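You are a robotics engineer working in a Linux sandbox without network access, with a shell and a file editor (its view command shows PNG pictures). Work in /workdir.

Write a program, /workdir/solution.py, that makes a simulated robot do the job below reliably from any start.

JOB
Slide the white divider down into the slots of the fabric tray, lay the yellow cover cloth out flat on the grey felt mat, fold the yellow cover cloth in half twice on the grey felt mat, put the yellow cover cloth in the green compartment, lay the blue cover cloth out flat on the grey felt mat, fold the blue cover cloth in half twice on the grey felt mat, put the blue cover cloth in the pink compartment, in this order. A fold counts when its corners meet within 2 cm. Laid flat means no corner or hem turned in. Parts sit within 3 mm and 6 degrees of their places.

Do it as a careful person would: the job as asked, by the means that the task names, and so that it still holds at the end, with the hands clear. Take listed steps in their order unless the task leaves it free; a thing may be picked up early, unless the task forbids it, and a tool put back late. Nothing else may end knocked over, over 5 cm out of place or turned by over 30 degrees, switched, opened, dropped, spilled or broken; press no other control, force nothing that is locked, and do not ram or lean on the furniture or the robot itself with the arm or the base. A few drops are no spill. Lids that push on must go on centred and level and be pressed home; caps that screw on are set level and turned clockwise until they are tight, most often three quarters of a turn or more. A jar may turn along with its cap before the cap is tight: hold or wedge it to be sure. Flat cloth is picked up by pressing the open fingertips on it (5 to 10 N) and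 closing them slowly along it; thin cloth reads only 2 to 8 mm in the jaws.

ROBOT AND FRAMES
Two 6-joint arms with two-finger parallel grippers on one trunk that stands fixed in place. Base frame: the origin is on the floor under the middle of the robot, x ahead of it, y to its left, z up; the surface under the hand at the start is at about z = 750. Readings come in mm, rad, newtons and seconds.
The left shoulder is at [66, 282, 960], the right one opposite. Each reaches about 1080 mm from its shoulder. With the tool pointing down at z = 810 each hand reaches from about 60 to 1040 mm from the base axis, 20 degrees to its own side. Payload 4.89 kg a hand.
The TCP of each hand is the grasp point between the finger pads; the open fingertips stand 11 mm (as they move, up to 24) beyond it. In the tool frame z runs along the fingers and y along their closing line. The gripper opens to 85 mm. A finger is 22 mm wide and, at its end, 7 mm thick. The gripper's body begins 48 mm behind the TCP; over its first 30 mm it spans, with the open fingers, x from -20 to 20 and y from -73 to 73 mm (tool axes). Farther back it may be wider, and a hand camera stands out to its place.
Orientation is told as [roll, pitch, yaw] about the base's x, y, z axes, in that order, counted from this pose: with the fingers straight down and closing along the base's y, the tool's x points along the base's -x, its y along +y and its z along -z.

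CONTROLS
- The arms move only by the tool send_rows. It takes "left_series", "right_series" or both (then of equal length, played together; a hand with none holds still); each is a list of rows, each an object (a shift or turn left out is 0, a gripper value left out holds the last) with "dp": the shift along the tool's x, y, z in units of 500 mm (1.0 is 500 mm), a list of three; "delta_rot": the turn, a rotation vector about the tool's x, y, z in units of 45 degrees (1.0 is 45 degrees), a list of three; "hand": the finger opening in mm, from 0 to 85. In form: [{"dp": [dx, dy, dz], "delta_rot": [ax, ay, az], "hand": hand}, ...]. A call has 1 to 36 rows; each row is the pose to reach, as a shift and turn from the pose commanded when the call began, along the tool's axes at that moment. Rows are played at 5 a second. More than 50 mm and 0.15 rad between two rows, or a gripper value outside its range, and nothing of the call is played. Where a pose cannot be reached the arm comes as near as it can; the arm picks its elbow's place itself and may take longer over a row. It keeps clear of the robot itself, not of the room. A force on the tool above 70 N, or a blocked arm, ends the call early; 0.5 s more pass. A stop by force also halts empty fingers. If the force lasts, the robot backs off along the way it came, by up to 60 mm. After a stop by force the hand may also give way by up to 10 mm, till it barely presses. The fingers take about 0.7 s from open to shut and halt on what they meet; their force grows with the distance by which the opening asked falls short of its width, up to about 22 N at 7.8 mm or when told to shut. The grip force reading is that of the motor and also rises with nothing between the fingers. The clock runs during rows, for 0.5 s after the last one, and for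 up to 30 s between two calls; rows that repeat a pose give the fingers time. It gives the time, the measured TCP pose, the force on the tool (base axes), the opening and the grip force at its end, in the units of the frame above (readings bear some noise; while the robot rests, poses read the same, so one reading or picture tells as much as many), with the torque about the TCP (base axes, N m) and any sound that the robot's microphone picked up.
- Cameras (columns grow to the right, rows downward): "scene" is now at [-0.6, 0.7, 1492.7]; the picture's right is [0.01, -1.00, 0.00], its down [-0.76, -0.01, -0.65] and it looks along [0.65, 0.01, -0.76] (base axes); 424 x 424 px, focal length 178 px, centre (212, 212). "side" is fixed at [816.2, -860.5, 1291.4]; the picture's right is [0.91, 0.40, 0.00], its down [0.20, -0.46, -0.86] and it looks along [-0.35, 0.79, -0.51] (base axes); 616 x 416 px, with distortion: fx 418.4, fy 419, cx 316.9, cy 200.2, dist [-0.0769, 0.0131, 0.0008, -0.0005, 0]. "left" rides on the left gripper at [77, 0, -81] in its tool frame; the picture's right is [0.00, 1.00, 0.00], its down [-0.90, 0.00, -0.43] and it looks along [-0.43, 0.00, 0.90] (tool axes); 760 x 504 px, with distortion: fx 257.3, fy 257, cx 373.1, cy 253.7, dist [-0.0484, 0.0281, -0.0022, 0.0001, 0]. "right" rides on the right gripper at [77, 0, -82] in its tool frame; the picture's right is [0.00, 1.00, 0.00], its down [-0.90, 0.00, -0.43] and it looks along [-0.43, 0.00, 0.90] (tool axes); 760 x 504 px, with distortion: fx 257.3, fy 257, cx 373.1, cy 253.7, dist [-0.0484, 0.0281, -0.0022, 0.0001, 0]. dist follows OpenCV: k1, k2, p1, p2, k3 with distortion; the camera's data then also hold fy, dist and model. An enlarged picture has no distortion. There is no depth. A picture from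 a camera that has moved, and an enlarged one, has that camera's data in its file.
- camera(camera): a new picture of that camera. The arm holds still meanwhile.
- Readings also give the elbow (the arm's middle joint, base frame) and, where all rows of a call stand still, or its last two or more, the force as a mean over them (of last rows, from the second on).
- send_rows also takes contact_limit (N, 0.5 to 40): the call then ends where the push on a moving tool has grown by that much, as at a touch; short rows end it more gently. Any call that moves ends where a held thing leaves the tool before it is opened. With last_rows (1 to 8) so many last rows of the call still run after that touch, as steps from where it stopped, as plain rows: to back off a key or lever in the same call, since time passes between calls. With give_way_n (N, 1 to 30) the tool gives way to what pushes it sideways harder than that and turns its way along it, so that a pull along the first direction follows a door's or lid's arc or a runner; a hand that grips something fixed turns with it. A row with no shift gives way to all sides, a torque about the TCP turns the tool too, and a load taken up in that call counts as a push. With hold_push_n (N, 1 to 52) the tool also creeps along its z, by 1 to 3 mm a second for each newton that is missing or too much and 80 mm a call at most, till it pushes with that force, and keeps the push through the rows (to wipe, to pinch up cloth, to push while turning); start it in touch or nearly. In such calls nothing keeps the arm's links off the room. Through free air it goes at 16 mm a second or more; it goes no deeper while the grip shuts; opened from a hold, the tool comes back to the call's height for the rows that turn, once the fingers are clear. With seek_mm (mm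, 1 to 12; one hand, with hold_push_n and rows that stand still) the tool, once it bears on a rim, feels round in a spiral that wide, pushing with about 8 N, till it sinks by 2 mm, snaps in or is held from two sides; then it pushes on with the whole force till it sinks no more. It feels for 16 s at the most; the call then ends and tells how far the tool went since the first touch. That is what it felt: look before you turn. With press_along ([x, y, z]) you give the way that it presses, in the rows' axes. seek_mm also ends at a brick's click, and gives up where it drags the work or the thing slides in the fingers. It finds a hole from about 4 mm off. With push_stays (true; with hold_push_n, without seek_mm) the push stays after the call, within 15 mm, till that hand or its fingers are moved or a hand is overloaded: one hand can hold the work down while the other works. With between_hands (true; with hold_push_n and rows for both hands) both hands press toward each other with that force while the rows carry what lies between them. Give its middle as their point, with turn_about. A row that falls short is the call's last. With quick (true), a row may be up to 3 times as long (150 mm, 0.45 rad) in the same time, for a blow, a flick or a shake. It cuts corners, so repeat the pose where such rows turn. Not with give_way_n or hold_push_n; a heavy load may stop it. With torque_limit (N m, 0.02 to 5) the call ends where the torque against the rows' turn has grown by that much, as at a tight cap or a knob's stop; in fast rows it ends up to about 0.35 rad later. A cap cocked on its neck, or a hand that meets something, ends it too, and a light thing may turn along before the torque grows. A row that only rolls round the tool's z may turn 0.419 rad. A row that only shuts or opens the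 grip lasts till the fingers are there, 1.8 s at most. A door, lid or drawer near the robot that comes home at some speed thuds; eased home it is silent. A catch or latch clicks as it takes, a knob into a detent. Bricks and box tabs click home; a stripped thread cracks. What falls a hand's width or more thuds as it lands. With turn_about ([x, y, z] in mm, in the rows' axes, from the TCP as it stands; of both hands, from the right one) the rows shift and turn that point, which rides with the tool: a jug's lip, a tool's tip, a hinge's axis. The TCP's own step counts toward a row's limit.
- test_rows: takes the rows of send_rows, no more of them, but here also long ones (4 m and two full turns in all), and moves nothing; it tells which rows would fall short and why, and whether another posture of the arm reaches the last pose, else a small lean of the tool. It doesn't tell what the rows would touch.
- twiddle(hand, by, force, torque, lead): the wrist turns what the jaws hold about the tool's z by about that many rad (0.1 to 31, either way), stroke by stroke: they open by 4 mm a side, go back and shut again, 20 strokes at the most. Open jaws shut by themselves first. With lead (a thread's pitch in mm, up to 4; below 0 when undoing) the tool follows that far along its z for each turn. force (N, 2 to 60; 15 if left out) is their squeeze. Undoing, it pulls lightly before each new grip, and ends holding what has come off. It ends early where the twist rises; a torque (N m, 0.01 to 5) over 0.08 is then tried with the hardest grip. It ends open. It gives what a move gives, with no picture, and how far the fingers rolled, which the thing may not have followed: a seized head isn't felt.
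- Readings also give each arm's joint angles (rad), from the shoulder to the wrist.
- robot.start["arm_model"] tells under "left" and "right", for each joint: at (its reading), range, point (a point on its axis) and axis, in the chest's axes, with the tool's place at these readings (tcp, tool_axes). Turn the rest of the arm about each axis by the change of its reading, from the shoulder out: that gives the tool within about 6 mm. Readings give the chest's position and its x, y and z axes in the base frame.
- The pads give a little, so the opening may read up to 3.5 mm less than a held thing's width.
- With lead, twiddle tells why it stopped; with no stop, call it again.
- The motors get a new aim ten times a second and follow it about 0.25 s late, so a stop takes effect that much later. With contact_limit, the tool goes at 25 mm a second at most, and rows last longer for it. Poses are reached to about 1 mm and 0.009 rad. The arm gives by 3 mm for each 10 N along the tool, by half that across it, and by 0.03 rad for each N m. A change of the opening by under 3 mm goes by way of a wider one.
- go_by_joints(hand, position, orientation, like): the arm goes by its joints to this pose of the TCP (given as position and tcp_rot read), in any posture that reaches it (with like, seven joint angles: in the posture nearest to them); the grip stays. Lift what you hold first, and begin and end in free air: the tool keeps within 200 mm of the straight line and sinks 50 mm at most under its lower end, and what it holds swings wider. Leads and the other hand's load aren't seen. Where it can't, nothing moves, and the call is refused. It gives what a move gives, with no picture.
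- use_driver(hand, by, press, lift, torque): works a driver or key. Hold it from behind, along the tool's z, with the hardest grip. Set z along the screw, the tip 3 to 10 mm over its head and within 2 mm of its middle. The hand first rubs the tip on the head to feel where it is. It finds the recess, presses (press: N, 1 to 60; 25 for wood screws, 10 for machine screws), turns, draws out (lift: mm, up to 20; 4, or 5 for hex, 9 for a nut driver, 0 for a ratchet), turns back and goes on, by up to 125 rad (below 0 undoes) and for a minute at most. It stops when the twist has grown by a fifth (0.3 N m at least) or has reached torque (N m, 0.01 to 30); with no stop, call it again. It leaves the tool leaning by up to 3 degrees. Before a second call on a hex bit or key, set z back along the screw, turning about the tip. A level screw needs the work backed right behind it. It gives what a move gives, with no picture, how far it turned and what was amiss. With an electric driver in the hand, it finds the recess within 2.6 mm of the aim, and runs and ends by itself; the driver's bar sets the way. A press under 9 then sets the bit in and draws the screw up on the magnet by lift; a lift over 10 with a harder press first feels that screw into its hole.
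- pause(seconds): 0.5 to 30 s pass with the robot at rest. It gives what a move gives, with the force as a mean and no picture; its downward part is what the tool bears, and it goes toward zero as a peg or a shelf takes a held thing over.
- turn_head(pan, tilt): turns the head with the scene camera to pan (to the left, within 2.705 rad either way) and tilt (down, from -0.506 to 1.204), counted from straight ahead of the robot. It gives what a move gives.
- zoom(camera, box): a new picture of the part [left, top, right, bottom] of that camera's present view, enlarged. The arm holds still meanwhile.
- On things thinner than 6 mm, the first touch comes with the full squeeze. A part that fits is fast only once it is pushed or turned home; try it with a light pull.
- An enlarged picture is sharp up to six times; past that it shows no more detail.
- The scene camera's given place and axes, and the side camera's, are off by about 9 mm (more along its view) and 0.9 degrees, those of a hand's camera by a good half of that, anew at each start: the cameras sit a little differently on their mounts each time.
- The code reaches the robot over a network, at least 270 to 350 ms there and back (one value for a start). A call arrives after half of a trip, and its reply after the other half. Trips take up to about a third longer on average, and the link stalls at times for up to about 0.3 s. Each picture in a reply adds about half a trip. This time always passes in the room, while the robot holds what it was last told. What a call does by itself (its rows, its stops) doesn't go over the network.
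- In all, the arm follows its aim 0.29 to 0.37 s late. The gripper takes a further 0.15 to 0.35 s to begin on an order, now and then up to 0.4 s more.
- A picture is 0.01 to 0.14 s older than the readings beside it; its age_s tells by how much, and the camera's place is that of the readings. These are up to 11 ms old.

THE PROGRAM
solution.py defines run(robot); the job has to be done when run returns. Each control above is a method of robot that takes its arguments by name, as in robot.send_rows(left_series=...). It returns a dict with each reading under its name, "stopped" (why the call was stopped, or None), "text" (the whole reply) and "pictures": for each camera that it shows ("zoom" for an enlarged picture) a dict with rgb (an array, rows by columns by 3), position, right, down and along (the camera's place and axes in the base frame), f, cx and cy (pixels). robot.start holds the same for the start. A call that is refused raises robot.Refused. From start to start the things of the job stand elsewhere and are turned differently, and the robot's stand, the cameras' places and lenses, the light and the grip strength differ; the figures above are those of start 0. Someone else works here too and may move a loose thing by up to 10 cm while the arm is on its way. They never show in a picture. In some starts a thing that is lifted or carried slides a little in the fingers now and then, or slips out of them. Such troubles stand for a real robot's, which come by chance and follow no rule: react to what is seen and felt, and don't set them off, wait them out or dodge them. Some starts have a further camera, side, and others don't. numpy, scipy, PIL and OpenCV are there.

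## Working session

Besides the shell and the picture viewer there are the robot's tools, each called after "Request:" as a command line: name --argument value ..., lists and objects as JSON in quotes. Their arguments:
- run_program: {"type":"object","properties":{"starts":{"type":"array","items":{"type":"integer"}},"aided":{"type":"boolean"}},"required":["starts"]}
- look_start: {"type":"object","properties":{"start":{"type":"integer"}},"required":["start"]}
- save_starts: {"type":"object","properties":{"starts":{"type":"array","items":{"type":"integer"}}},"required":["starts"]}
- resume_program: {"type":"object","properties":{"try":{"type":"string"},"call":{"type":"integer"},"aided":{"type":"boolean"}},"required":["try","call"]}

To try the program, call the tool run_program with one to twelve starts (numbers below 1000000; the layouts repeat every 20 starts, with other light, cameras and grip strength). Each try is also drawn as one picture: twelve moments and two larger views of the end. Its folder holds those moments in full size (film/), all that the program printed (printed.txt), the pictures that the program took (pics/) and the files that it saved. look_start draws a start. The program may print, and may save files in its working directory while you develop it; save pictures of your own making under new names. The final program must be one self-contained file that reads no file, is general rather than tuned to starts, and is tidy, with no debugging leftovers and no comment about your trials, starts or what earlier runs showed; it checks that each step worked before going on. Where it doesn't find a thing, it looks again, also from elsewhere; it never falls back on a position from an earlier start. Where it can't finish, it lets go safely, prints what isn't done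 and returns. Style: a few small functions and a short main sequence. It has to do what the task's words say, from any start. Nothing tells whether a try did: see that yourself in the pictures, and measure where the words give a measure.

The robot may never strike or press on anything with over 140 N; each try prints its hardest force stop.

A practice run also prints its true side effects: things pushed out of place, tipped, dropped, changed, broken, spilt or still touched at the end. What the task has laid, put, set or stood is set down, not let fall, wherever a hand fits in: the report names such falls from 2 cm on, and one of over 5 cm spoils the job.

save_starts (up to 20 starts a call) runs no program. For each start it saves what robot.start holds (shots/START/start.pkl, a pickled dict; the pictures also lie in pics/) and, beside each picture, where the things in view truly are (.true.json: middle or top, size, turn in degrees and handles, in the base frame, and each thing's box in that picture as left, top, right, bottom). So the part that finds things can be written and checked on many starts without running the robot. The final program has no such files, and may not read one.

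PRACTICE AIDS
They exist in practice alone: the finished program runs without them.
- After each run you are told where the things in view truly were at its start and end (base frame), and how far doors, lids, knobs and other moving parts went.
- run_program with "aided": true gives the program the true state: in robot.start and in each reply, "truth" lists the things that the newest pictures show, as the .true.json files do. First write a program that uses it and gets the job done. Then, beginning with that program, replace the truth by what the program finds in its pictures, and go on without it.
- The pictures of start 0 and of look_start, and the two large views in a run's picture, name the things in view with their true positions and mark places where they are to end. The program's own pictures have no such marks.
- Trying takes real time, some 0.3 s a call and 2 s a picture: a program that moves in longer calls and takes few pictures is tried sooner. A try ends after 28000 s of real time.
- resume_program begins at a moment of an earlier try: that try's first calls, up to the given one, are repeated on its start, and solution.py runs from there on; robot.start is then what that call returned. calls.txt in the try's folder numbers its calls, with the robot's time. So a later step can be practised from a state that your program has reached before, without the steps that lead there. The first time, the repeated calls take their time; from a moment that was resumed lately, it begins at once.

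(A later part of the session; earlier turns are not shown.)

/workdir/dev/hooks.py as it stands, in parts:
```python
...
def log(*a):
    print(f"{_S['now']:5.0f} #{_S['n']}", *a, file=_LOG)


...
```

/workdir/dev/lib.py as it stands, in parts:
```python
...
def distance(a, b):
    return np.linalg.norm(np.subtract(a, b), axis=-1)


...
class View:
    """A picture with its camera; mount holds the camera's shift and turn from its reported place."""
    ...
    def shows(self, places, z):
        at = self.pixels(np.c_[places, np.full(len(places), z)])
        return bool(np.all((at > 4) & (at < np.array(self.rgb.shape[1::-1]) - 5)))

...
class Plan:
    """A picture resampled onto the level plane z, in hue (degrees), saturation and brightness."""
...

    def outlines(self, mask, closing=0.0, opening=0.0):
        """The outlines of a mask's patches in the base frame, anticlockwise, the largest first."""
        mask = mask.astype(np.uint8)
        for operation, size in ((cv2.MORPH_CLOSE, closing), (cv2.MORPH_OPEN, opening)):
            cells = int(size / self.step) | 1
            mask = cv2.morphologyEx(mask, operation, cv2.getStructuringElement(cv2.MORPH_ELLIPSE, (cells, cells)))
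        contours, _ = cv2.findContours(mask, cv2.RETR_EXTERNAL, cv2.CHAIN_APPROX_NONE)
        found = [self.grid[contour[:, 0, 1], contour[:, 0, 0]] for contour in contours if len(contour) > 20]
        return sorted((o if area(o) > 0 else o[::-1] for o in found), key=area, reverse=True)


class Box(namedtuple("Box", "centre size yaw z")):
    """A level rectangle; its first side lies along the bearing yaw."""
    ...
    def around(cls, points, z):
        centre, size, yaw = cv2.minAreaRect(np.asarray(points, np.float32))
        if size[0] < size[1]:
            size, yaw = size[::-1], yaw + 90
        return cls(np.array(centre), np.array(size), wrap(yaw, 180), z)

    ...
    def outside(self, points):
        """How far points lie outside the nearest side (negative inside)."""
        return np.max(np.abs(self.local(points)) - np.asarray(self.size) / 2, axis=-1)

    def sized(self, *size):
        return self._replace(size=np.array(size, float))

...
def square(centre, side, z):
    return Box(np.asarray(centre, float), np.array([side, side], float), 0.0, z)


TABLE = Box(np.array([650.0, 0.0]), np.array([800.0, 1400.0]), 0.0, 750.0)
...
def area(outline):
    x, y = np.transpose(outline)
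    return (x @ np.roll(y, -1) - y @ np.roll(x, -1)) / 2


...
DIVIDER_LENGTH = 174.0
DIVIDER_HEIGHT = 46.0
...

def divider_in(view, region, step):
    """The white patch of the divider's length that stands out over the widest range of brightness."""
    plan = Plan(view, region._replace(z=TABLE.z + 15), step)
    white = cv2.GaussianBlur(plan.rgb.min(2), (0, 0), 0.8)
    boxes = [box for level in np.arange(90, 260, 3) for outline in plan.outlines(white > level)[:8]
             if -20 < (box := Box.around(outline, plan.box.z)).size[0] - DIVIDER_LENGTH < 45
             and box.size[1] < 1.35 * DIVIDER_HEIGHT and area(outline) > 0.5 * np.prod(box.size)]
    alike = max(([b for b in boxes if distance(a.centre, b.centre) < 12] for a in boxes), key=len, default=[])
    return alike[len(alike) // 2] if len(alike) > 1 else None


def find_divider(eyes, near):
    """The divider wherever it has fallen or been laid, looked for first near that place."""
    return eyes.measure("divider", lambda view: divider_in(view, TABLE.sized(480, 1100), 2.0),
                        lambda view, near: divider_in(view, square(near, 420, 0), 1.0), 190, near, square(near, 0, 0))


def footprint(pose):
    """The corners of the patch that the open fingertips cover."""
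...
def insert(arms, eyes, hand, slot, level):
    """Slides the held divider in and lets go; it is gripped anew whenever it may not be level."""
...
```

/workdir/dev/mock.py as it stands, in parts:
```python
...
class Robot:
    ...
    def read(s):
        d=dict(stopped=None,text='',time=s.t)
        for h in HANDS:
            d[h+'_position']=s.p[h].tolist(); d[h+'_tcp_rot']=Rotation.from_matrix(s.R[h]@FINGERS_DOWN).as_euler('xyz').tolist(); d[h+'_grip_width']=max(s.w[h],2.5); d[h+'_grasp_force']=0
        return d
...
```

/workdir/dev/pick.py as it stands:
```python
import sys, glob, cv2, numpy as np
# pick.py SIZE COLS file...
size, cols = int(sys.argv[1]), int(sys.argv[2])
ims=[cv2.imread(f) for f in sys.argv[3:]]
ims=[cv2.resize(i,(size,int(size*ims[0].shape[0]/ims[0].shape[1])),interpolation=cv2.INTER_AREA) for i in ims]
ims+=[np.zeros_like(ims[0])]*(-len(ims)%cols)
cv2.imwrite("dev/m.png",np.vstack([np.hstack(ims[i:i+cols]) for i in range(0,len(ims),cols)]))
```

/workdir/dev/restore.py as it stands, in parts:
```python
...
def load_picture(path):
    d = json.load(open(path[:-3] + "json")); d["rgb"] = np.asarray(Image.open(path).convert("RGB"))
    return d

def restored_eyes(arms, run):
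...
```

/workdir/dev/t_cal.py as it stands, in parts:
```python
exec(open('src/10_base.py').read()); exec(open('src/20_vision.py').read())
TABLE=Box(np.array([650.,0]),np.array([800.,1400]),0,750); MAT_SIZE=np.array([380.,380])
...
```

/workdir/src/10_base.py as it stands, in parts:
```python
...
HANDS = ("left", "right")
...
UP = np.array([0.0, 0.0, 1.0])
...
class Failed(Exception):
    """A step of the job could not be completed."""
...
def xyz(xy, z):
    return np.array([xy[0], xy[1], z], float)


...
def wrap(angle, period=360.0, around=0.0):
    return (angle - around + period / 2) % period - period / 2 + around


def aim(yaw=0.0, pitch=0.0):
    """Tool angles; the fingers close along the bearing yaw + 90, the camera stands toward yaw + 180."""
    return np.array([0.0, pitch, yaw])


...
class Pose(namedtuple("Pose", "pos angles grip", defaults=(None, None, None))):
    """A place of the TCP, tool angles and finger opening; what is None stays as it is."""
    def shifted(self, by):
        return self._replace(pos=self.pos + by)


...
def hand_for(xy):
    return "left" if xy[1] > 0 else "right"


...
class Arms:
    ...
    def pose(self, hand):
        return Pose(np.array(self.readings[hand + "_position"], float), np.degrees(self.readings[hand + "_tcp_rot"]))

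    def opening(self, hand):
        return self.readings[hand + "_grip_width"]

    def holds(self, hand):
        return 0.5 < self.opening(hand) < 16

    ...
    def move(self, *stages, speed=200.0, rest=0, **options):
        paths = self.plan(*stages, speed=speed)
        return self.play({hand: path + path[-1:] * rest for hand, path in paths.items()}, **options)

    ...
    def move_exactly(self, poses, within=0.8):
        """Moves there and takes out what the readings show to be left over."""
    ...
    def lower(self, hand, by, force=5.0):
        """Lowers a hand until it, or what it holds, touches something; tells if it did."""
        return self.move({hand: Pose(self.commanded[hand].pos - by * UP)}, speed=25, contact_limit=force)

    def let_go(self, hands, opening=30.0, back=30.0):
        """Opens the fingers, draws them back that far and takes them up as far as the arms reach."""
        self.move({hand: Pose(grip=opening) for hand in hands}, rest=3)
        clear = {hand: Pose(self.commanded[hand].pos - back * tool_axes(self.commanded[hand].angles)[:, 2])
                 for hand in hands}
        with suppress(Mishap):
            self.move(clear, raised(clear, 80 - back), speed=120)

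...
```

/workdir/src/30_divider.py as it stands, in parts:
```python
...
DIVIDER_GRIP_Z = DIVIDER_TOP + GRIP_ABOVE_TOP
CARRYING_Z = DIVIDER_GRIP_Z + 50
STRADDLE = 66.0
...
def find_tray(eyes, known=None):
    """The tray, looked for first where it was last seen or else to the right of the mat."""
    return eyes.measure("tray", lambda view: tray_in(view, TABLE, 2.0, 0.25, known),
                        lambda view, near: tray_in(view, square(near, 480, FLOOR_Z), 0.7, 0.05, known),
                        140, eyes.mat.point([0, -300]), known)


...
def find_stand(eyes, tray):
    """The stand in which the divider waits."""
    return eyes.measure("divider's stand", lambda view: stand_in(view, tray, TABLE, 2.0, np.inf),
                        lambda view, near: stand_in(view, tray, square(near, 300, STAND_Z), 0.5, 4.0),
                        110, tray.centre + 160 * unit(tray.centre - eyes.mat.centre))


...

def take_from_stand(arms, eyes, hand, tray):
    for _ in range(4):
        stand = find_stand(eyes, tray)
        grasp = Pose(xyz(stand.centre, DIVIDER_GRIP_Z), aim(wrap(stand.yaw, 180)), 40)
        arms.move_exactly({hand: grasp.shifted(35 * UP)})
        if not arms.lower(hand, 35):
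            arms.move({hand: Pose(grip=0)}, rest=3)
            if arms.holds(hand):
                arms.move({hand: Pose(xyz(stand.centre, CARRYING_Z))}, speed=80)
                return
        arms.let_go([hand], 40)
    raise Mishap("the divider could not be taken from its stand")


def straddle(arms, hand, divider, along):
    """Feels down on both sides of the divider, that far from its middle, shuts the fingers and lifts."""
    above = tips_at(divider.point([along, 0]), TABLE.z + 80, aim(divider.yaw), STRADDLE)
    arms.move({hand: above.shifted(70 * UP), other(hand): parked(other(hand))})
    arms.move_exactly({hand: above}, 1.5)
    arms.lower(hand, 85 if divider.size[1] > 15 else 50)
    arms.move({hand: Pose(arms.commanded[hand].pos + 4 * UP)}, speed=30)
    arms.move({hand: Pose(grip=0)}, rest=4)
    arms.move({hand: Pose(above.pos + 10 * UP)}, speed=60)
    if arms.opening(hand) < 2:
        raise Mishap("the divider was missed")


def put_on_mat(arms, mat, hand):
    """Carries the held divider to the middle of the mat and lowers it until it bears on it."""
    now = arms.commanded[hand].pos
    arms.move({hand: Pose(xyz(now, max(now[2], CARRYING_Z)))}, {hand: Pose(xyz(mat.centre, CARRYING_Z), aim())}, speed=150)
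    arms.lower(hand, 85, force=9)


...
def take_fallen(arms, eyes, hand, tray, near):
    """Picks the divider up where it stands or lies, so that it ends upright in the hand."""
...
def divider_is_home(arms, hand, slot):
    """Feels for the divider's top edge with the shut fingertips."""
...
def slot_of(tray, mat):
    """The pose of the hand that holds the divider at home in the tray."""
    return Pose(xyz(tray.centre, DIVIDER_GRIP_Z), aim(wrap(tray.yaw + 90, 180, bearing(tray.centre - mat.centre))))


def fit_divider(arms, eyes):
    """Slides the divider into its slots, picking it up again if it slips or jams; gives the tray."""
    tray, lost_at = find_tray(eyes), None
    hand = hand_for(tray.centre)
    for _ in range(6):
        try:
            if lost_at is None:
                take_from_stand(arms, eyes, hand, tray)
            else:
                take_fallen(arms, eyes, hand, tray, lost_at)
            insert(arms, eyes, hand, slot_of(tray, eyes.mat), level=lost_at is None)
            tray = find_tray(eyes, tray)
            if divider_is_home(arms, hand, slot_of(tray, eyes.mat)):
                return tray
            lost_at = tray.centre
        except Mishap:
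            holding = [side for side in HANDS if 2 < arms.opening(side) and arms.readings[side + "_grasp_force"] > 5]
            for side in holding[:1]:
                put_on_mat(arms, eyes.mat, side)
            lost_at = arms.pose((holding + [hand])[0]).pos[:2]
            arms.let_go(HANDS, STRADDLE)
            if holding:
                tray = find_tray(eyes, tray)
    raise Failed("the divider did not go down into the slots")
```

View /workdir/dev/m.png

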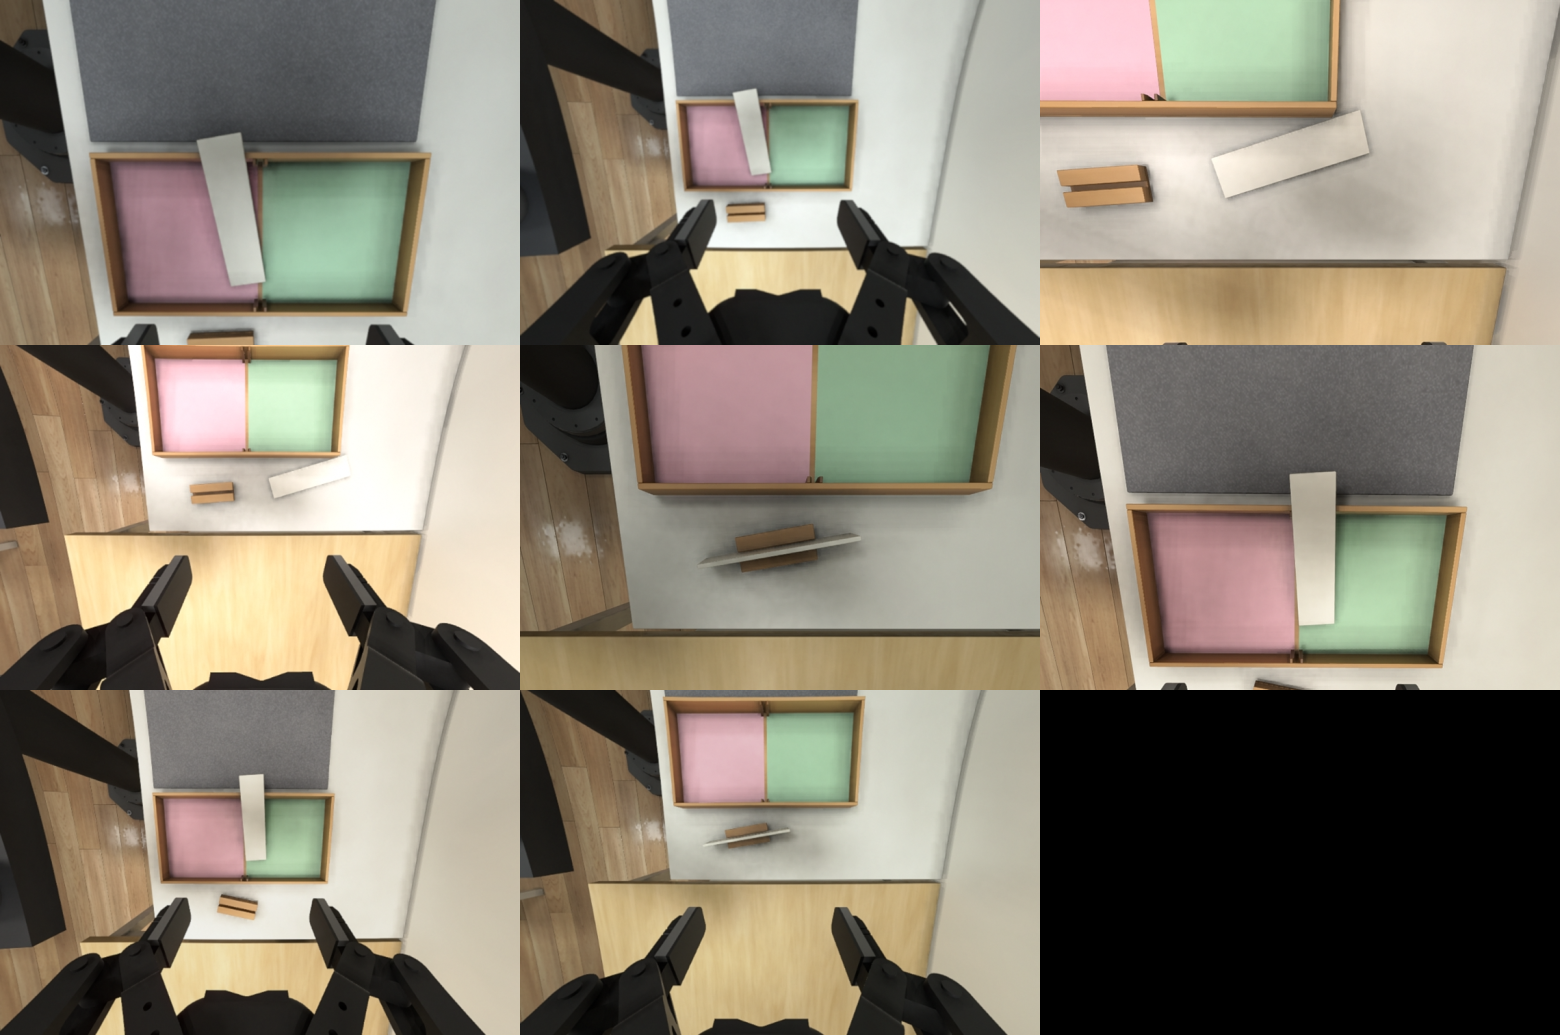

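```bash
cd /workdir && python3 - <<'EOF'
p='src/30_divider.py'; s=open(p).read()
a=s.index('def divider_in'); b=s.index('def find_divider')
s=s[:a]+'''def divider_in(view, region, step):
    """The patch of the divider's size that stands out most steadily, as brighter or as pale and ringed by edges."""
    plan = Plan(view, region._replace(z=TABLE.z + 15), step)
    white = cv2.GaussianBlur(plan.rgb.min(2), (0, 0), 0.8)
    slope = np.hypot(*np.gradient(np.log(white + 10)))
    pale = (plan.sat < 0.2) & (plan.val > 0.35)
    patches = [outline for level in np.arange(90, 260, 3) for outline in plan.outlines(white > level)[:8]]
    faces = [outline for level in np.geomspace(0.004, 0.06, 20)
             for outline in plan.outlines(pale & (slope < level), opening=16, nested=True)]
    boxes = [box._replace(size=box.size + rim) for outlines, rim in ((patches, 0), (faces, 4 * step))
             for outline in outlines for box in [Box.around(outline, plan.box.z)]
             if -20 < box.size[0] + rim - DIVIDER_LENGTH < 45 and box.size[1] + rim < 1.35 * DIVIDER_HEIGHT
             and area(outline) > (0.85 if rim else 0.5) * np.prod(box.size)]
    alike = max(([b for b in boxes if distance(a.centre, b.centre) < 12] for a in boxes), key=len, default=[])
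    return alike[len(alike) // 2] if len(alike) > 1 else None


'''+s[b:]
open(p,'w').write(s)
p='src/20_vision.py'; s=open(p).read()
s=s.replace('def outlines(self, mask, closing=0.0, opening=0.0):','def outlines(self, mask, closing=0.0, opening=0.0, nested=False):')
s=s.replace('cv2.findContours(mask, cv2.RETR_EXTERNAL, cv2.CHAIN_APPROX_NONE)','cv2.findContours(mask, cv2.RETR_LIST if nested else cv2.RETR_EXTERNAL, cv2.CHAIN_APPROX_NONE)')
open(p,'w').write(s)
EOF
cat src/*.py > dev/lib.py; cat > dev/t_div.py <<'EOF'
import sys, time; sys.path.insert(0,'/workdir/dev')
from lib import *
import lib, json, glob, os, pickle
exec(open('/workdir/dev/restore.py').read())
for s, true in ((33,(604,-291)),(36,(768,-448)),(42,(653,-277)),(40,(593,-469)),(39,(623,-30))):
    run=f'119_start{s}'; eyes=restored_eyes(None, run)
    files=sorted(glob.glob(f'/workdir/runs/{run}/pics/*.png'))[18:]
    if s==39: files=files[:8]
    for f in files[:int(sys.argv[1])]:
        pic=load_picture(f); hand='left' if 'left' in f or (pic['right'][0]<0 and 'zoom' in f) else 'right'
        v=View(pic, eyes.mounts[hand], eyes.gains[hand]); t=time.process_time()
        d=divider_in(v, square(v.pos[:2],420,0),1.0) if 'zoom' in f else divider_in(v, TABLE.sized(480,1100),2.0)
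        print(s, os.path.basename(f), v.pos.round(), 'vis' if v.shows(np.array([true],float),765) else '---', d and (d.centre.round(), d.size.round(), round(d.yaw), 'err', round(distance(d.centre,true))), round(time.process_time()-t,1))
EOF
python3 dev/t_div.py 14
```

```text
33 047_zoom.png [ 633. -264. 1125.] vis (array([ 603., -288.]), array([176.,  49.]), -80, 'err', 3) 0.1
33 049_zoom.png [ 434. -166. 1123.] vis (array([ 427., -261.]), array([201.,  40.]), 89, 'err', 179) 0.1
33 052_zoom.png [ 426. -263. 1182.] vis (array([ 611., -285.]), array([160.,  46.]), -86, 'err', 9) 0.1
33 054_right.png [ 649. -303. 1153.] vis (array([ 601., -287.]), array([177.,  47.]), -80, 'err', 5) 0.1
33 057_zoom.png [ 600. -290. 1124.] vis (array([ 603., -287.]), array([178.,  49.]), -82, 'err', 4) 0.1
33 059_zoom.png [ 428. -198. 1124.] vis (array([ 611., -292.]), array([167.,  49.]), -88, 'err', 7) 0.1
33 062_zoom.png [ 611. -295. 1182.] vis (array([ 603., -288.]), array([177.,  48.]), -81, 'err', 3) 0.1
33 064_right.png [ 649. -473. 1153.] vis (array([ 603., -283.]), array([159.,  46.]), -81, 'err', 8) 0.1
33 067_zoom.png [ 602. -291. 1124.] vis (array([ 604., -288.]), array([178.,  49.]), -82, 'err', 3) 0.1
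33 069_zoom.png [ 427. -192. 1124.] vis (array([ 611., -292.]), array([165.,  50.]), -88, 'err', 7) 0.1
33 072_zoom.png [ 611. -295. 1183.] vis (array([ 604., -288.]), array([177.,  48.]), -81, 'err', 3) 0.1
33 074_right.png [ 648.   -3. 1154.] vis (array([ 851., -360.]), array([188.,  57.]), 89, 'err', 257) 0.1
33 077_zoom.png [ 850. -363. 1124.] vis (array([ 726., -214.]), array([171.,   4.]), 0, 'err', 144) 0.1
33 079_zoom.png [ 725. -217. 1124.] vis (array([ 597., -290.]), array([174.,  48.]), -77, 'err', 7) 0.1
36 050_zoom.png [ 777. -491. 1113.] vis (array([ 768., -449.]), array([169.,  44.]), 17, 'err', 1) 0.1
36 052_zoom.png [ 777. -491. 1113.] vis (array([ 768., -449.]), array([169.,  44.]), 17, 'err', 1) 0.1
36 054_zoom.png [ 776. -490. 1170.] vis (array([ 768., -449.]), array([170.,  45.]), 17, 'err', 1) 0.1
36 057_right.png [ 647. -469. 1141.] vis None 0.1
36 059_right.png [ 648. -299. 1142.] vis (array([ 428., -130.]), array([180.,  24.]), -90, 'err', 466) 0.1
36 062_zoom.png [ 427. -143. 1113.] --- (array([ 427., -229.]), array([199.,  39.]), -90, 'err', 405) 0.1
36 064_zoom.png [ 426. -229. 1112.] --- (array([ 430., -320.]), array([189.,  44.]), -90, 'err', 362) 0.1
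36 067_zoom.png [ 426. -324. 1171.] vis (array([ 276., -456.]), array([156.,  45.]), -90, 'err', 492) 0.1
36 069_right.png [ 648.    0. 1142.] vis None 0.1
36 072_left.png [ 649.  298. 1154.] --- None 0.1
36 074_left.png [ 649.  468. 1154.] --- None 0.1
36 077_right.png [ 648. -470. 1142.] vis None 0.1
36 079_right.png [ 648. -300. 1142.] vis (array([ 428., -131.]), array([178.,  24.]), -90, 'err', 465) 0.1
36 082_zoom.png [ 425. -143. 1113.] --- (array([ 428., -227.]), array([201.,  39.]), -90, 'err', 406) 0.1
42 047_zoom.png [ 635. -256. 1124.] vis (array([ 653., -272.]), array([176.,  50.]), -88, 'err', 5) 0.1
42 049_zoom.png [ 436. -162. 1124.] vis (array([ 428., -256.]), array([202.,  39.]), -90, 'err', 226) 0.1
42 052_zoom.png [ 431. -254. 1183.] vis None 0.1
42 054_right.png [ 653. -297. 1154.] vis (array([ 653., -271.]), array([180.,  49.]), -86, 'err', 6) 0.1
42 057_zoom.png [ 432. -138. 1123.] vis (array([ 428., -229.]), array([208.,  40.]), -90, 'err', 230) 0.1
42 059_zoom.png [ 430. -224. 1124.] vis (array([ 428., -322.]), array([195.,  43.]), -89, 'err', 229) 0.1
42 062_zoom.png [ 433. -317. 1184.] vis (array([ 638., -299.]), array([184.,  10.]), -90, 'err', 27) 0.1
42 064_right.png [ 651. -465. 1154.] vis (array([ 653., -278.]), array([161.,  46.]), -87, 'err', 1) 0.1
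42 067_zoom.png [ 655. -273. 1125.] vis (array([ 653., -272.]), array([177.,  50.]), -86, 'err', 5) 0.1
42 069_zoom.png [ 655. -273. 1125.] vis (array([ 653., -272.]), array([177.,  50.]), -86, 'err', 5) 0.1
42 071_zoom.png [ 655. -274. 1182.] vis (array([ 652., -273.]), array([176.,  50.]), -87, 'err', 5) 0.1
42 074_right.png [ 653.    4. 1153.] vis None 0.1
42 076_left.png [ 648.  302. 1147.] --- None 0.1
42 079_left.png [ 647.  471. 1147.] --- None 0.1
40 049_zoom.png [ 599. -465. 1116.] vis (array([ 428., -364.]), array([177.,  27.]), -89, 'err', 196) 0.1
40 051_zoom.png [ 434. -359. 1116.] vis (array([ 428., -248.]), array([159.,  42.]), -90, 'err', 276) 0.1
40 054_zoom.png [ 434. -244. 1176.] --- (array([ 377., -263.]), array([156.,  45.]), -90, 'err', 298) 0.1
40 056_right.png [ 655. -465. 1145.] vis None 0.1
40 059_right.png [ 655. -297. 1147.] vis (array([ 429., -125.]), array([194.,  26.]), -90, 'err', 381) 0.1
40 061_zoom.png [ 433. -140. 1118.] --- (array([ 428., -223.]), array([205.,  39.]), -90, 'err', 297) 0.1
40 064_zoom.png [ 433. -219. 1117.] --- (array([ 427., -313.]), array([181.,  41.]), -89, 'err', 228) 0.1
40 066_zoom.png [ 436. -311. 1174.] vis (array([ 640., -312.]), array([159.,  16.]), -90, 'err', 164) 0.1
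40 069_right.png [ 654.    3. 1148.] vis (array([ 574., -201.]), array([164.,   6.]), 0, 'err', 269) 0.1
40 071_zoom.png [ 577. -198. 1118.] --- (array([ 427., -102.]), array([188.,  25.]), -90, 'err', 403) 0.1
40 074_zoom.png [ 430. -101. 1117.] --- (array([ 543., -261.]), array([164.,  49.]), 0, 'err', 214) 0.1
40 076_zoom.png [ 548. -258. 1175.] --- (array([ 423., -135.]), array([177.,  23.]), -90, 'err', 375) 0.1
40 079_left.png [ 643.  298. 1153.] --- None 0.1
40 081_left.png [ 646.  467. 1152.] --- None 0.1
39 045_zoom.png [ 636. -187.  936.] --- None 0.1
39 075_zoom.png [ 636. -187.  937.] --- None 0.1
39 110_zoom.png [ 626.  -18. 1118.] vis (array([623., -16.]), array([191.,   5.]), 0, 'err', 14) 0.1
39 123_zoom.png [ 625.  -23. 1116.] vis (array([623., -42.]), array([169.,  43.]), 0, 'err', 12) 0.1
39 125_zoom.png [ 626.  -46. 1116.] vis (array([623., -42.]), array([169.,  44.]), 0, 'err', 12) 0.1
39 149_zoom.png [ 635. -190.  938.] --- None 0.1
39 158_zoom.png [ 636. -319. 1022.] --- (array([ 633., -314.]), array([204.,   6.]), -90, 'err', 284) 0.1
39 165_left.png [ 654.  303. 1142.] --- None 0.1
```

```bash
cd /workdir && python3 - <<'EOF'
p='src/30_divider.py'; s=open(p).read()
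s=s.replace('''    alike = max(([b for b in boxes if distance(a.centre, b.centre) < 12] for a in boxes), key=len, default=[])
    return alike[len(alike) // 2] if len(alike) > 1 else None
''','''    alike = max(([b for b in boxes if distance(a.centre, b.centre) + distance(a.size, b.size) < 5 + 2 * step]
                 for a in boxes), key=len, default=[])
    return alike[len(alike) // 2] if len(alike) > 2 else None
''')
open(p,'w').write(s)
EOF
cat src/*.py | sed 's/    return alike\[len(alike) \/\/ 2\] if len(alike) > 2/    print(len(alike), end=" ")\n&/' > dev/lib.py; python3 dev/t_div.py 14 | sed 's/array//g' | cut -c1-110; cat src/*.py > dev/lib.py
```

```text
14 33 047_zoom.png [ 633. -264. 1125.] vis (([ 603., -288.]), ([176.,  49.]), -80, 'err', 3) 0.1
5 33 049_zoom.png [ 434. -166. 1123.] vis (([ 616., -287.]), ([155.,  61.]), -87, 'err', 12) 0.1
34 33 052_zoom.png [ 426. -263. 1182.] vis (([ 610., -289.]), ([171.,  48.]), -87, 'err', 6) 0.1
21 33 054_right.png [ 649. -303. 1153.] vis (([ 601., -287.]), ([177.,  47.]), -80, 'err', 5) 0.1
14 33 057_zoom.png [ 600. -290. 1124.] vis (([ 603., -287.]), ([178.,  49.]), -82, 'err', 4) 0.1
32 33 059_zoom.png [ 428. -198. 1124.] vis (([ 611., -290.]), ([161.,  48.]), -88, 'err', 7) 0.1
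15 33 062_zoom.png [ 611. -295. 1182.] vis (([ 603., -288.]), ([177.,  48.]), -81, 'err', 3) 0.1
22 33 064_right.png [ 649. -473. 1153.] vis (([ 604., -289.]), ([175.,  47.]), -81, 'err', 2) 0.1
14 33 067_zoom.png [ 602. -291. 1124.] vis (([ 604., -288.]), ([178.,  49.]), -82, 'err', 3) 0.1
33 33 069_zoom.png [ 427. -192. 1124.] vis (([ 612., -291.]), ([163.,  49.]), -87, 'err', 8) 0.1
15 33 072_zoom.png [ 611. -295. 1183.] vis (([ 604., -288.]), ([177.,  48.]), -81, 'err', 3) 0.1
18 33 074_right.png [ 648.   -3. 1154.] vis (([ 850., -360.]), ([191.,  58.]), 88, 'err', 256) 0.1
2 33 077_zoom.png [ 850. -363. 1124.] vis None 0.1
18 33 079_zoom.png [ 725. -217. 1124.] vis (([ 597., -290.]), ([174.,  48.]), -77, 'err', 7) 0.1
12 36 050_zoom.png [ 777. -491. 1113.] vis (([ 768., -449.]), ([169.,  44.]), 17, 'err', 1) 0.1
12 36 052_zoom.png [ 777. -491. 1113.] vis (([ 768., -449.]), ([169.,  44.]), 17, 'err', 1) 0.1
11 36 054_zoom.png [ 776. -490. 1170.] vis (([ 768., -449.]), ([170.,  45.]), 17, 'err', 1) 0.1
1 36 057_right.png [ 647. -469. 1141.] vis None 0.1
9 36 059_right.png [ 648. -299. 1142.] vis (([ 428., -130.]), ([180.,  24.]), -90, 'err', 466) 0.1
3 36 062_zoom.png [ 427. -143. 1113.] --- (([ 429., -222.]), ([213.,  42.]), -90, 'err', 407) 0.1
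4 36 064_zoom.png [ 426. -229. 1112.] --- (([ 430., -318.]), ([195.,  44.]), -90, 'err', 362) 0.1
1 36 067_zoom.png [ 426. -324. 1171.] vis None 0.1
1 36 069_right.png [ 648.    0. 1142.] vis None 0.1
0 36 072_left.png [ 649.  298. 1154.] --- None 0.1
0 36 074_left.png [ 649.  468. 1154.] --- None 0.1
0 36 077_right.png [ 648. -470. 1142.] vis None 0.1
8 36 079_right.png [ 648. -300. 1142.] vis (([ 429., -132.]), ([180.,  26.]), -90, 'err', 463) 0.1
4 36 082_zoom.png [ 425. -143. 1113.] --- (([ 428., -227.]), ([201.,  39.]), -90, 'err', 406) 0.1
14 42 047_zoom.png [ 635. -256. 1124.] vis (([ 653., -272.]), ([176.,  50.]), -88, 'err', 5) 0.1
4 42 049_zoom.png [ 436. -162. 1124.] vis (([ 640., -279.]), ([156.,  13.]), -90, 'err', 13) 0.1
1 42 052_zoom.png [ 431. -254. 1183.] vis None 0.1
12 42 054_right.png [ 653. -297. 1154.] vis (([ 653., -271.]), ([180.,  49.]), -86, 'err', 6) 0.1
3 42 057_zoom.png [ 432. -138. 1123.] vis (([ 428., -227.]), ([212.,  40.]), -90, 'err', 230) 0.1
3 42 059_zoom.png [ 430. -224. 1124.] vis (([ 429., -318.]), ([204.,  44.]), -90, 'err', 227) 0.1
9 42 062_zoom.png [ 433. -317. 1184.] vis (([ 638., -300.]), ([183.,  10.]), -90, 'err', 28) 0.1
32 42 064_right.png [ 651. -465. 1154.] vis (([ 653., -279.]), ([163.,  46.]), -87, 'err', 2) 0.1
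15 42 067_zoom.png [ 655. -273. 1125.] vis (([ 653., -272.]), ([177.,  50.]), -86, 'err', 5) 0.1
15 42 069_zoom.png [ 655. -273. 1125.] vis (([ 653., -272.]), ([177.,  50.]), -86, 'err', 5) 0.1
16 42 071_zoom.png [ 655. -274. 1182.] vis (([ 652., -273.]), ([176.,  50.]), -87, 'err', 5) 0.1
0 42 074_right.png [ 653.    4. 1153.] vis None 0.1
0 42 076_left.png [ 648.  302. 1147.] --- None 0.1
0 42 079_left.png [ 647.  471. 1147.] --- None 0.1
1 40 049_zoom.png [ 599. -465. 1116.] vis None 0.1
3 40 051_zoom.png [ 434. -359. 1116.] vis (([ 428., -248.]), ([159.,  42.]), -90, 'err', 276) 0.1
2 40 054_zoom.png [ 434. -244. 1176.] --- None 0.1
0 40 056_right.png [ 655. -465. 1145.] vis None 0.1
8 40 059_right.png [ 655. -297. 1147.] vis (([ 429., -125.]), ([194.,  26.]), -90, 'err', 381) 0.1
3 40 061_zoom.png [ 433. -140. 1118.] --- (([ 428., -219.]), ([213.,  41.]), -90, 'err', 300) 0.1
5 40 064_zoom.png [ 433. -219. 1117.] --- (([ 638., -312.]), ([155.,  14.]), -90, 'err', 164) 0.1
4 40 066_zoom.png [ 436. -311. 1174.] vis (([ 640., -312.]), ([160.,  16.]), -90, 'err', 163) 0.1
4 40 069_right.png [ 654.    3. 1148.] vis (([ 574., -201.]), ([164.,   6.]), 0, 'err', 269) 0.1
3 40 071_zoom.png [ 577. -198. 1118.] --- (([ 426., -115.]), ([213.,  24.]), -90, 'err', 392) 0.1
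8 40 074_zoom.png [ 430. -101. 1117.] --- (([ 545., -261.]), ([161.,  48.]), 0, 'err', 214) 0.1
2 40 076_zoom.png [ 548. -258. 1175.] --- None 0.1
0 40 079_left.png [ 643.  298. 1153.] --- None 0.1
0 40 081_left.png [ 646.  467. 1152.] --- None 0.1
0 39 045_zoom.png [ 636. -187.  936.] --- None 0.1
0 39 075_zoom.png [ 636. -187.  937.] --- None 0.1
26 39 110_zoom.png [ 626.  -18. 1118.] vis (([623., -16.]), ([191.,   5.]), 0, 'err', 14) 0.1
46 39 123_zoom.png [ 625.  -23. 1116.] vis (([623., -42.]), ([169.,  43.]), 0, 'err', 12) 0.1
46 39 125_zoom.png [ 626.  -46. 1116.] vis (([623., -42.]), ([169.,  44.]), 0, 'err', 12) 0.1
0 39 149_zoom.png [ 635. -190.  938.] --- None 0.1
7 39 158_zoom.png [ 636. -319. 1022.] --- (([ 633., -314.]), ([204.,   6.]), -90, 'err', 284) 0.1
0 39 165_left.png [ 654.  303. 1142.] --- None 0.1
```

```bash
cd /workdir && python3 - <<'EOF'
p='src/30_divider.py'; s=open(p).read()
s=s.replace('if len(alike) > 2 else None','if len(alike) > 5 else None')
a=s.index('def take_from_stand'); b=s.index('def straddle')
s=s[:a]+'''def take_from_stand(arms, eyes, hand, tray):
    """Grips the divider in its stand, again if the stand has moved meanwhile; tells if it was there."""
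    tried = None
    while True:
        stand = find_stand(eyes, tray)
        if tried and distance(stand.centre, tried.centre) < 4:
            return False
        grasp = Pose(xyz(stand.centre, DIVIDER_GRIP_Z), aim(wrap(stand.yaw, 180)), 40)
        arms.move_exactly({hand: grasp.shifted(35 * UP)})
        if not arms.lower(hand, 35):
            arms.move({hand: Pose(grip=0)}, rest=3)
            if arms.holds(hand):
                arms.move({hand: Pose(xyz(stand.centre, CARRYING_Z))}, speed=80)
                return True
        arms.let_go([hand], 40)
        tried = stand


'''+s[b:]
a=s.index('def fit_divider')
s=s[:a]+'''def fit_divider(arms, eyes):
    """Slides the divider into its slots, picking it up again if it slips or jams; gives the tray."""
    tray, lost_at = find_tray(eyes), None
    hand = hand_for(tray.centre)
    for attempt in range(8):
        try:
            near_stand = lost_at is None or min(tray.outside(lost_at), eyes.mat.outside(lost_at)) > 10
            if not (near_stand and take_from_stand(arms, eyes, hand, tray)):
                take_fallen(arms, eyes, hand, tray, tray.centre if lost_at is None else lost_at)
            insert(arms, eyes, hand, slot_of(tray, eyes.mat), level=attempt == 0)
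            tray = find_tray(eyes, tray)
            if divider_is_home(arms, hand, slot_of(tray, eyes.mat)):
                return tray
            lost_at = tray.centre
        except Mishap:
            holding = [side for side in HANDS if 2 < arms.opening(side) and arms.readings[side + "_grasp_force"] > 5]
            for side in holding[:1]:
                put_on_mat(arms, eyes.mat, side)
            lost_at = arms.pose((holding + [hand])[0]).pos[:2]
            arms.let_go(HANDS, STRADDLE)
            if holding:
                tray = find_tray(eyes, tray)
    raise Failed("the divider did not go down into the slots")
'''
open(p,'w').write(s)
EOF
for s in 43 30; do python3 - <<EOF
import glob,subprocess
print(len(glob.glob('/workdir/runs/119_start$s/v*.jpg')))
EOF
done; python3 dev/pick.py 300 5 runs/119_start43/v*.jpg runs/119_start28/v0[5-9].jpg; cut -c1-150 runs/119_start43/log.txt | tail -52
```

```text
13
16
   70 #34 OFFSET [0.0,-0.1] w 4.7
   77 #37 SLID True [-0.2,0.2,0.4] [0.3, -0.4, -0.1]
   83 #41 TRAY [633.6,-315.1] 0.2 mat [625.7,-14.7] 752.4 true [633.0, -315.0, 770.0]
   91 #45 HOME True
   98 #49 SEEN v1 blue after start A=0.33 | open 0.35 top 803
  117 #56 PINCH draw l[790,199]y-110o60 w1.8 g30
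  138 #62 SEEN v2 blue after draw A=0.44 | open 0.45 top 790
  143 #64 PAIR [555,179] [564,-76] turn -2 over
  162 #70 PINCH spread l[555,163]y91o60 w2.9 g4 r[576,-65]y43o60 w3.4 g10
  169 #72 STRETCH 256 w 2.9 3.4
  187 #78 SEEN v3 blue after spread A=0.74 | open 0.74 top 789
  191 #80 PAIR [530,26] [611,-213] turn -19 over
  209 #86 !! stopped in row 4 (left hand): the held thing left the tool; the commanded pose is now the measured one w=0.1,4.2
  209 #86 MISHAP spread a grip was lost w 0.1 4.2
  221 #91 SEEN v4 blue after spread A=0.67 | open 0.68 top 791
  226 #93 PAIR [788,114] [536,8] turn 67 over
  246 #99 PINCH spread l[777,96]y-122o62 w1.7 g30 r[555,1]y-21o62 w2.7 g4
  253 #101 STRETCH 248 w 1.7 2.7
  272 #107 SEEN v5 blue after spread A=0.75 | open 0.74 top 787
  276 #109 PAIR [547,60] [548,-165] turn 0 over
  287 #114 !! stopped in row 6 (right hand): the held thing left the tool; the commanded pose is now the measured one w=30.4,30.5
  292 #116 PINCH spread l[559,49]y-41o60 w3.7 g30 r[559,-153]y45o60 w1.6 g30
  298 #118 STRETCH 202 w 3.7 1.6
  316 #124 SEEN v6 blue after spread A=0.70 | open 0.69 top 811
  336 #132 PINCH draw l[592,146]y121o45 w2.7 g30
  359 #138 SEEN v7 blue after draw A=0.36 | open 0.36 top 796
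  363 #140 PAIR [527,-28] [764,-149] turn -63 over
  374 #144 !! stopped in row 7 (right hand): the held thing left the tool; the commanded pose is now the measured one w=18.3,19.7
  383 #146 MISHAP spread a pinch did not take w 3.3 0.4
  396 #152 SEEN v8 blue after spread A=0.37 | open 0.37 top 796
  401 #154 PAIR [612,92] [722,-149] turn -25 keep
  416 #160 PINCH spread l[604,73]y68o62 w4.6 g30 r[707,-135]y-43o62 w4.2 g30
  423 #162 STRETCH 238 w 4.6 4.2
  439 #168 SEEN v9 blue after spread A=0.32 | open 0.33 top 793
  444 #170 NOPLAN [596,122] [778,130] left hand would fall short: row 1, 2 (row 1: the arm would meet the other arm; short by 3.0 mm and 0.0 rad; anot
  444 #171 PAIR [778,130] [775,-150] turn 1 keep
  467 #177 PINCH spread l[766,120]y42o60 w3.4 g8 r[771,-134]y-74o60 w2.8 g30
  475 #179 STRETCH 270 w 3.4 2.8
  491 #185 SEEN v10 blue after spread A=0.33 | open 0.34 top 788
  509 #193 PINCH draw l[631,112]y2o36 w3.6 g30
  532 #199 SEEN v11 blue after draw A=0.41 | open 0.42 top 785
  536 #201 PAIR [569,-66] [775,-177] turn -62 over
  557 #208 PINCH spread l[585,-64]y5o60 w3.3 g30 r[767,-163]y-58o60 w3.2 g9
  564 #210 STRETCH 210 w 3.3 2.5
  580 #216 SEEN v12 blue after spread A=0.82 sh[3,24,4,11] [244,279,243,240] | open 0.82 top 777 err[4,30,46,48] z[4,20,21,18]
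  585 #218 PAIR [573,154] [802,128] turn -83 keep
  605 #224 PINCH spread l[582,142]y127o60 w2.6 g5 r[784,104]y53o42 w3.6 g6
  612 #226 STRETCH 219 w 2.6 3.6
  629 #232 SEEN v13 blue after spread A=0.86 sh[3,19,0,13] [248,272,245,271] | open 0.87 top 779 err[2,28,22,26] z[15,20,16,25]
  633 #234 PAIR [527,-183] [800,-133] turn -101 over
  633 #234 GIVEUP es, tray, outline, grips, chance, |                    TOP_LAYER_PINCH if top_only else CORNER_PINCHES[misses % 3], afresh or top_on
  640 #237 END
```

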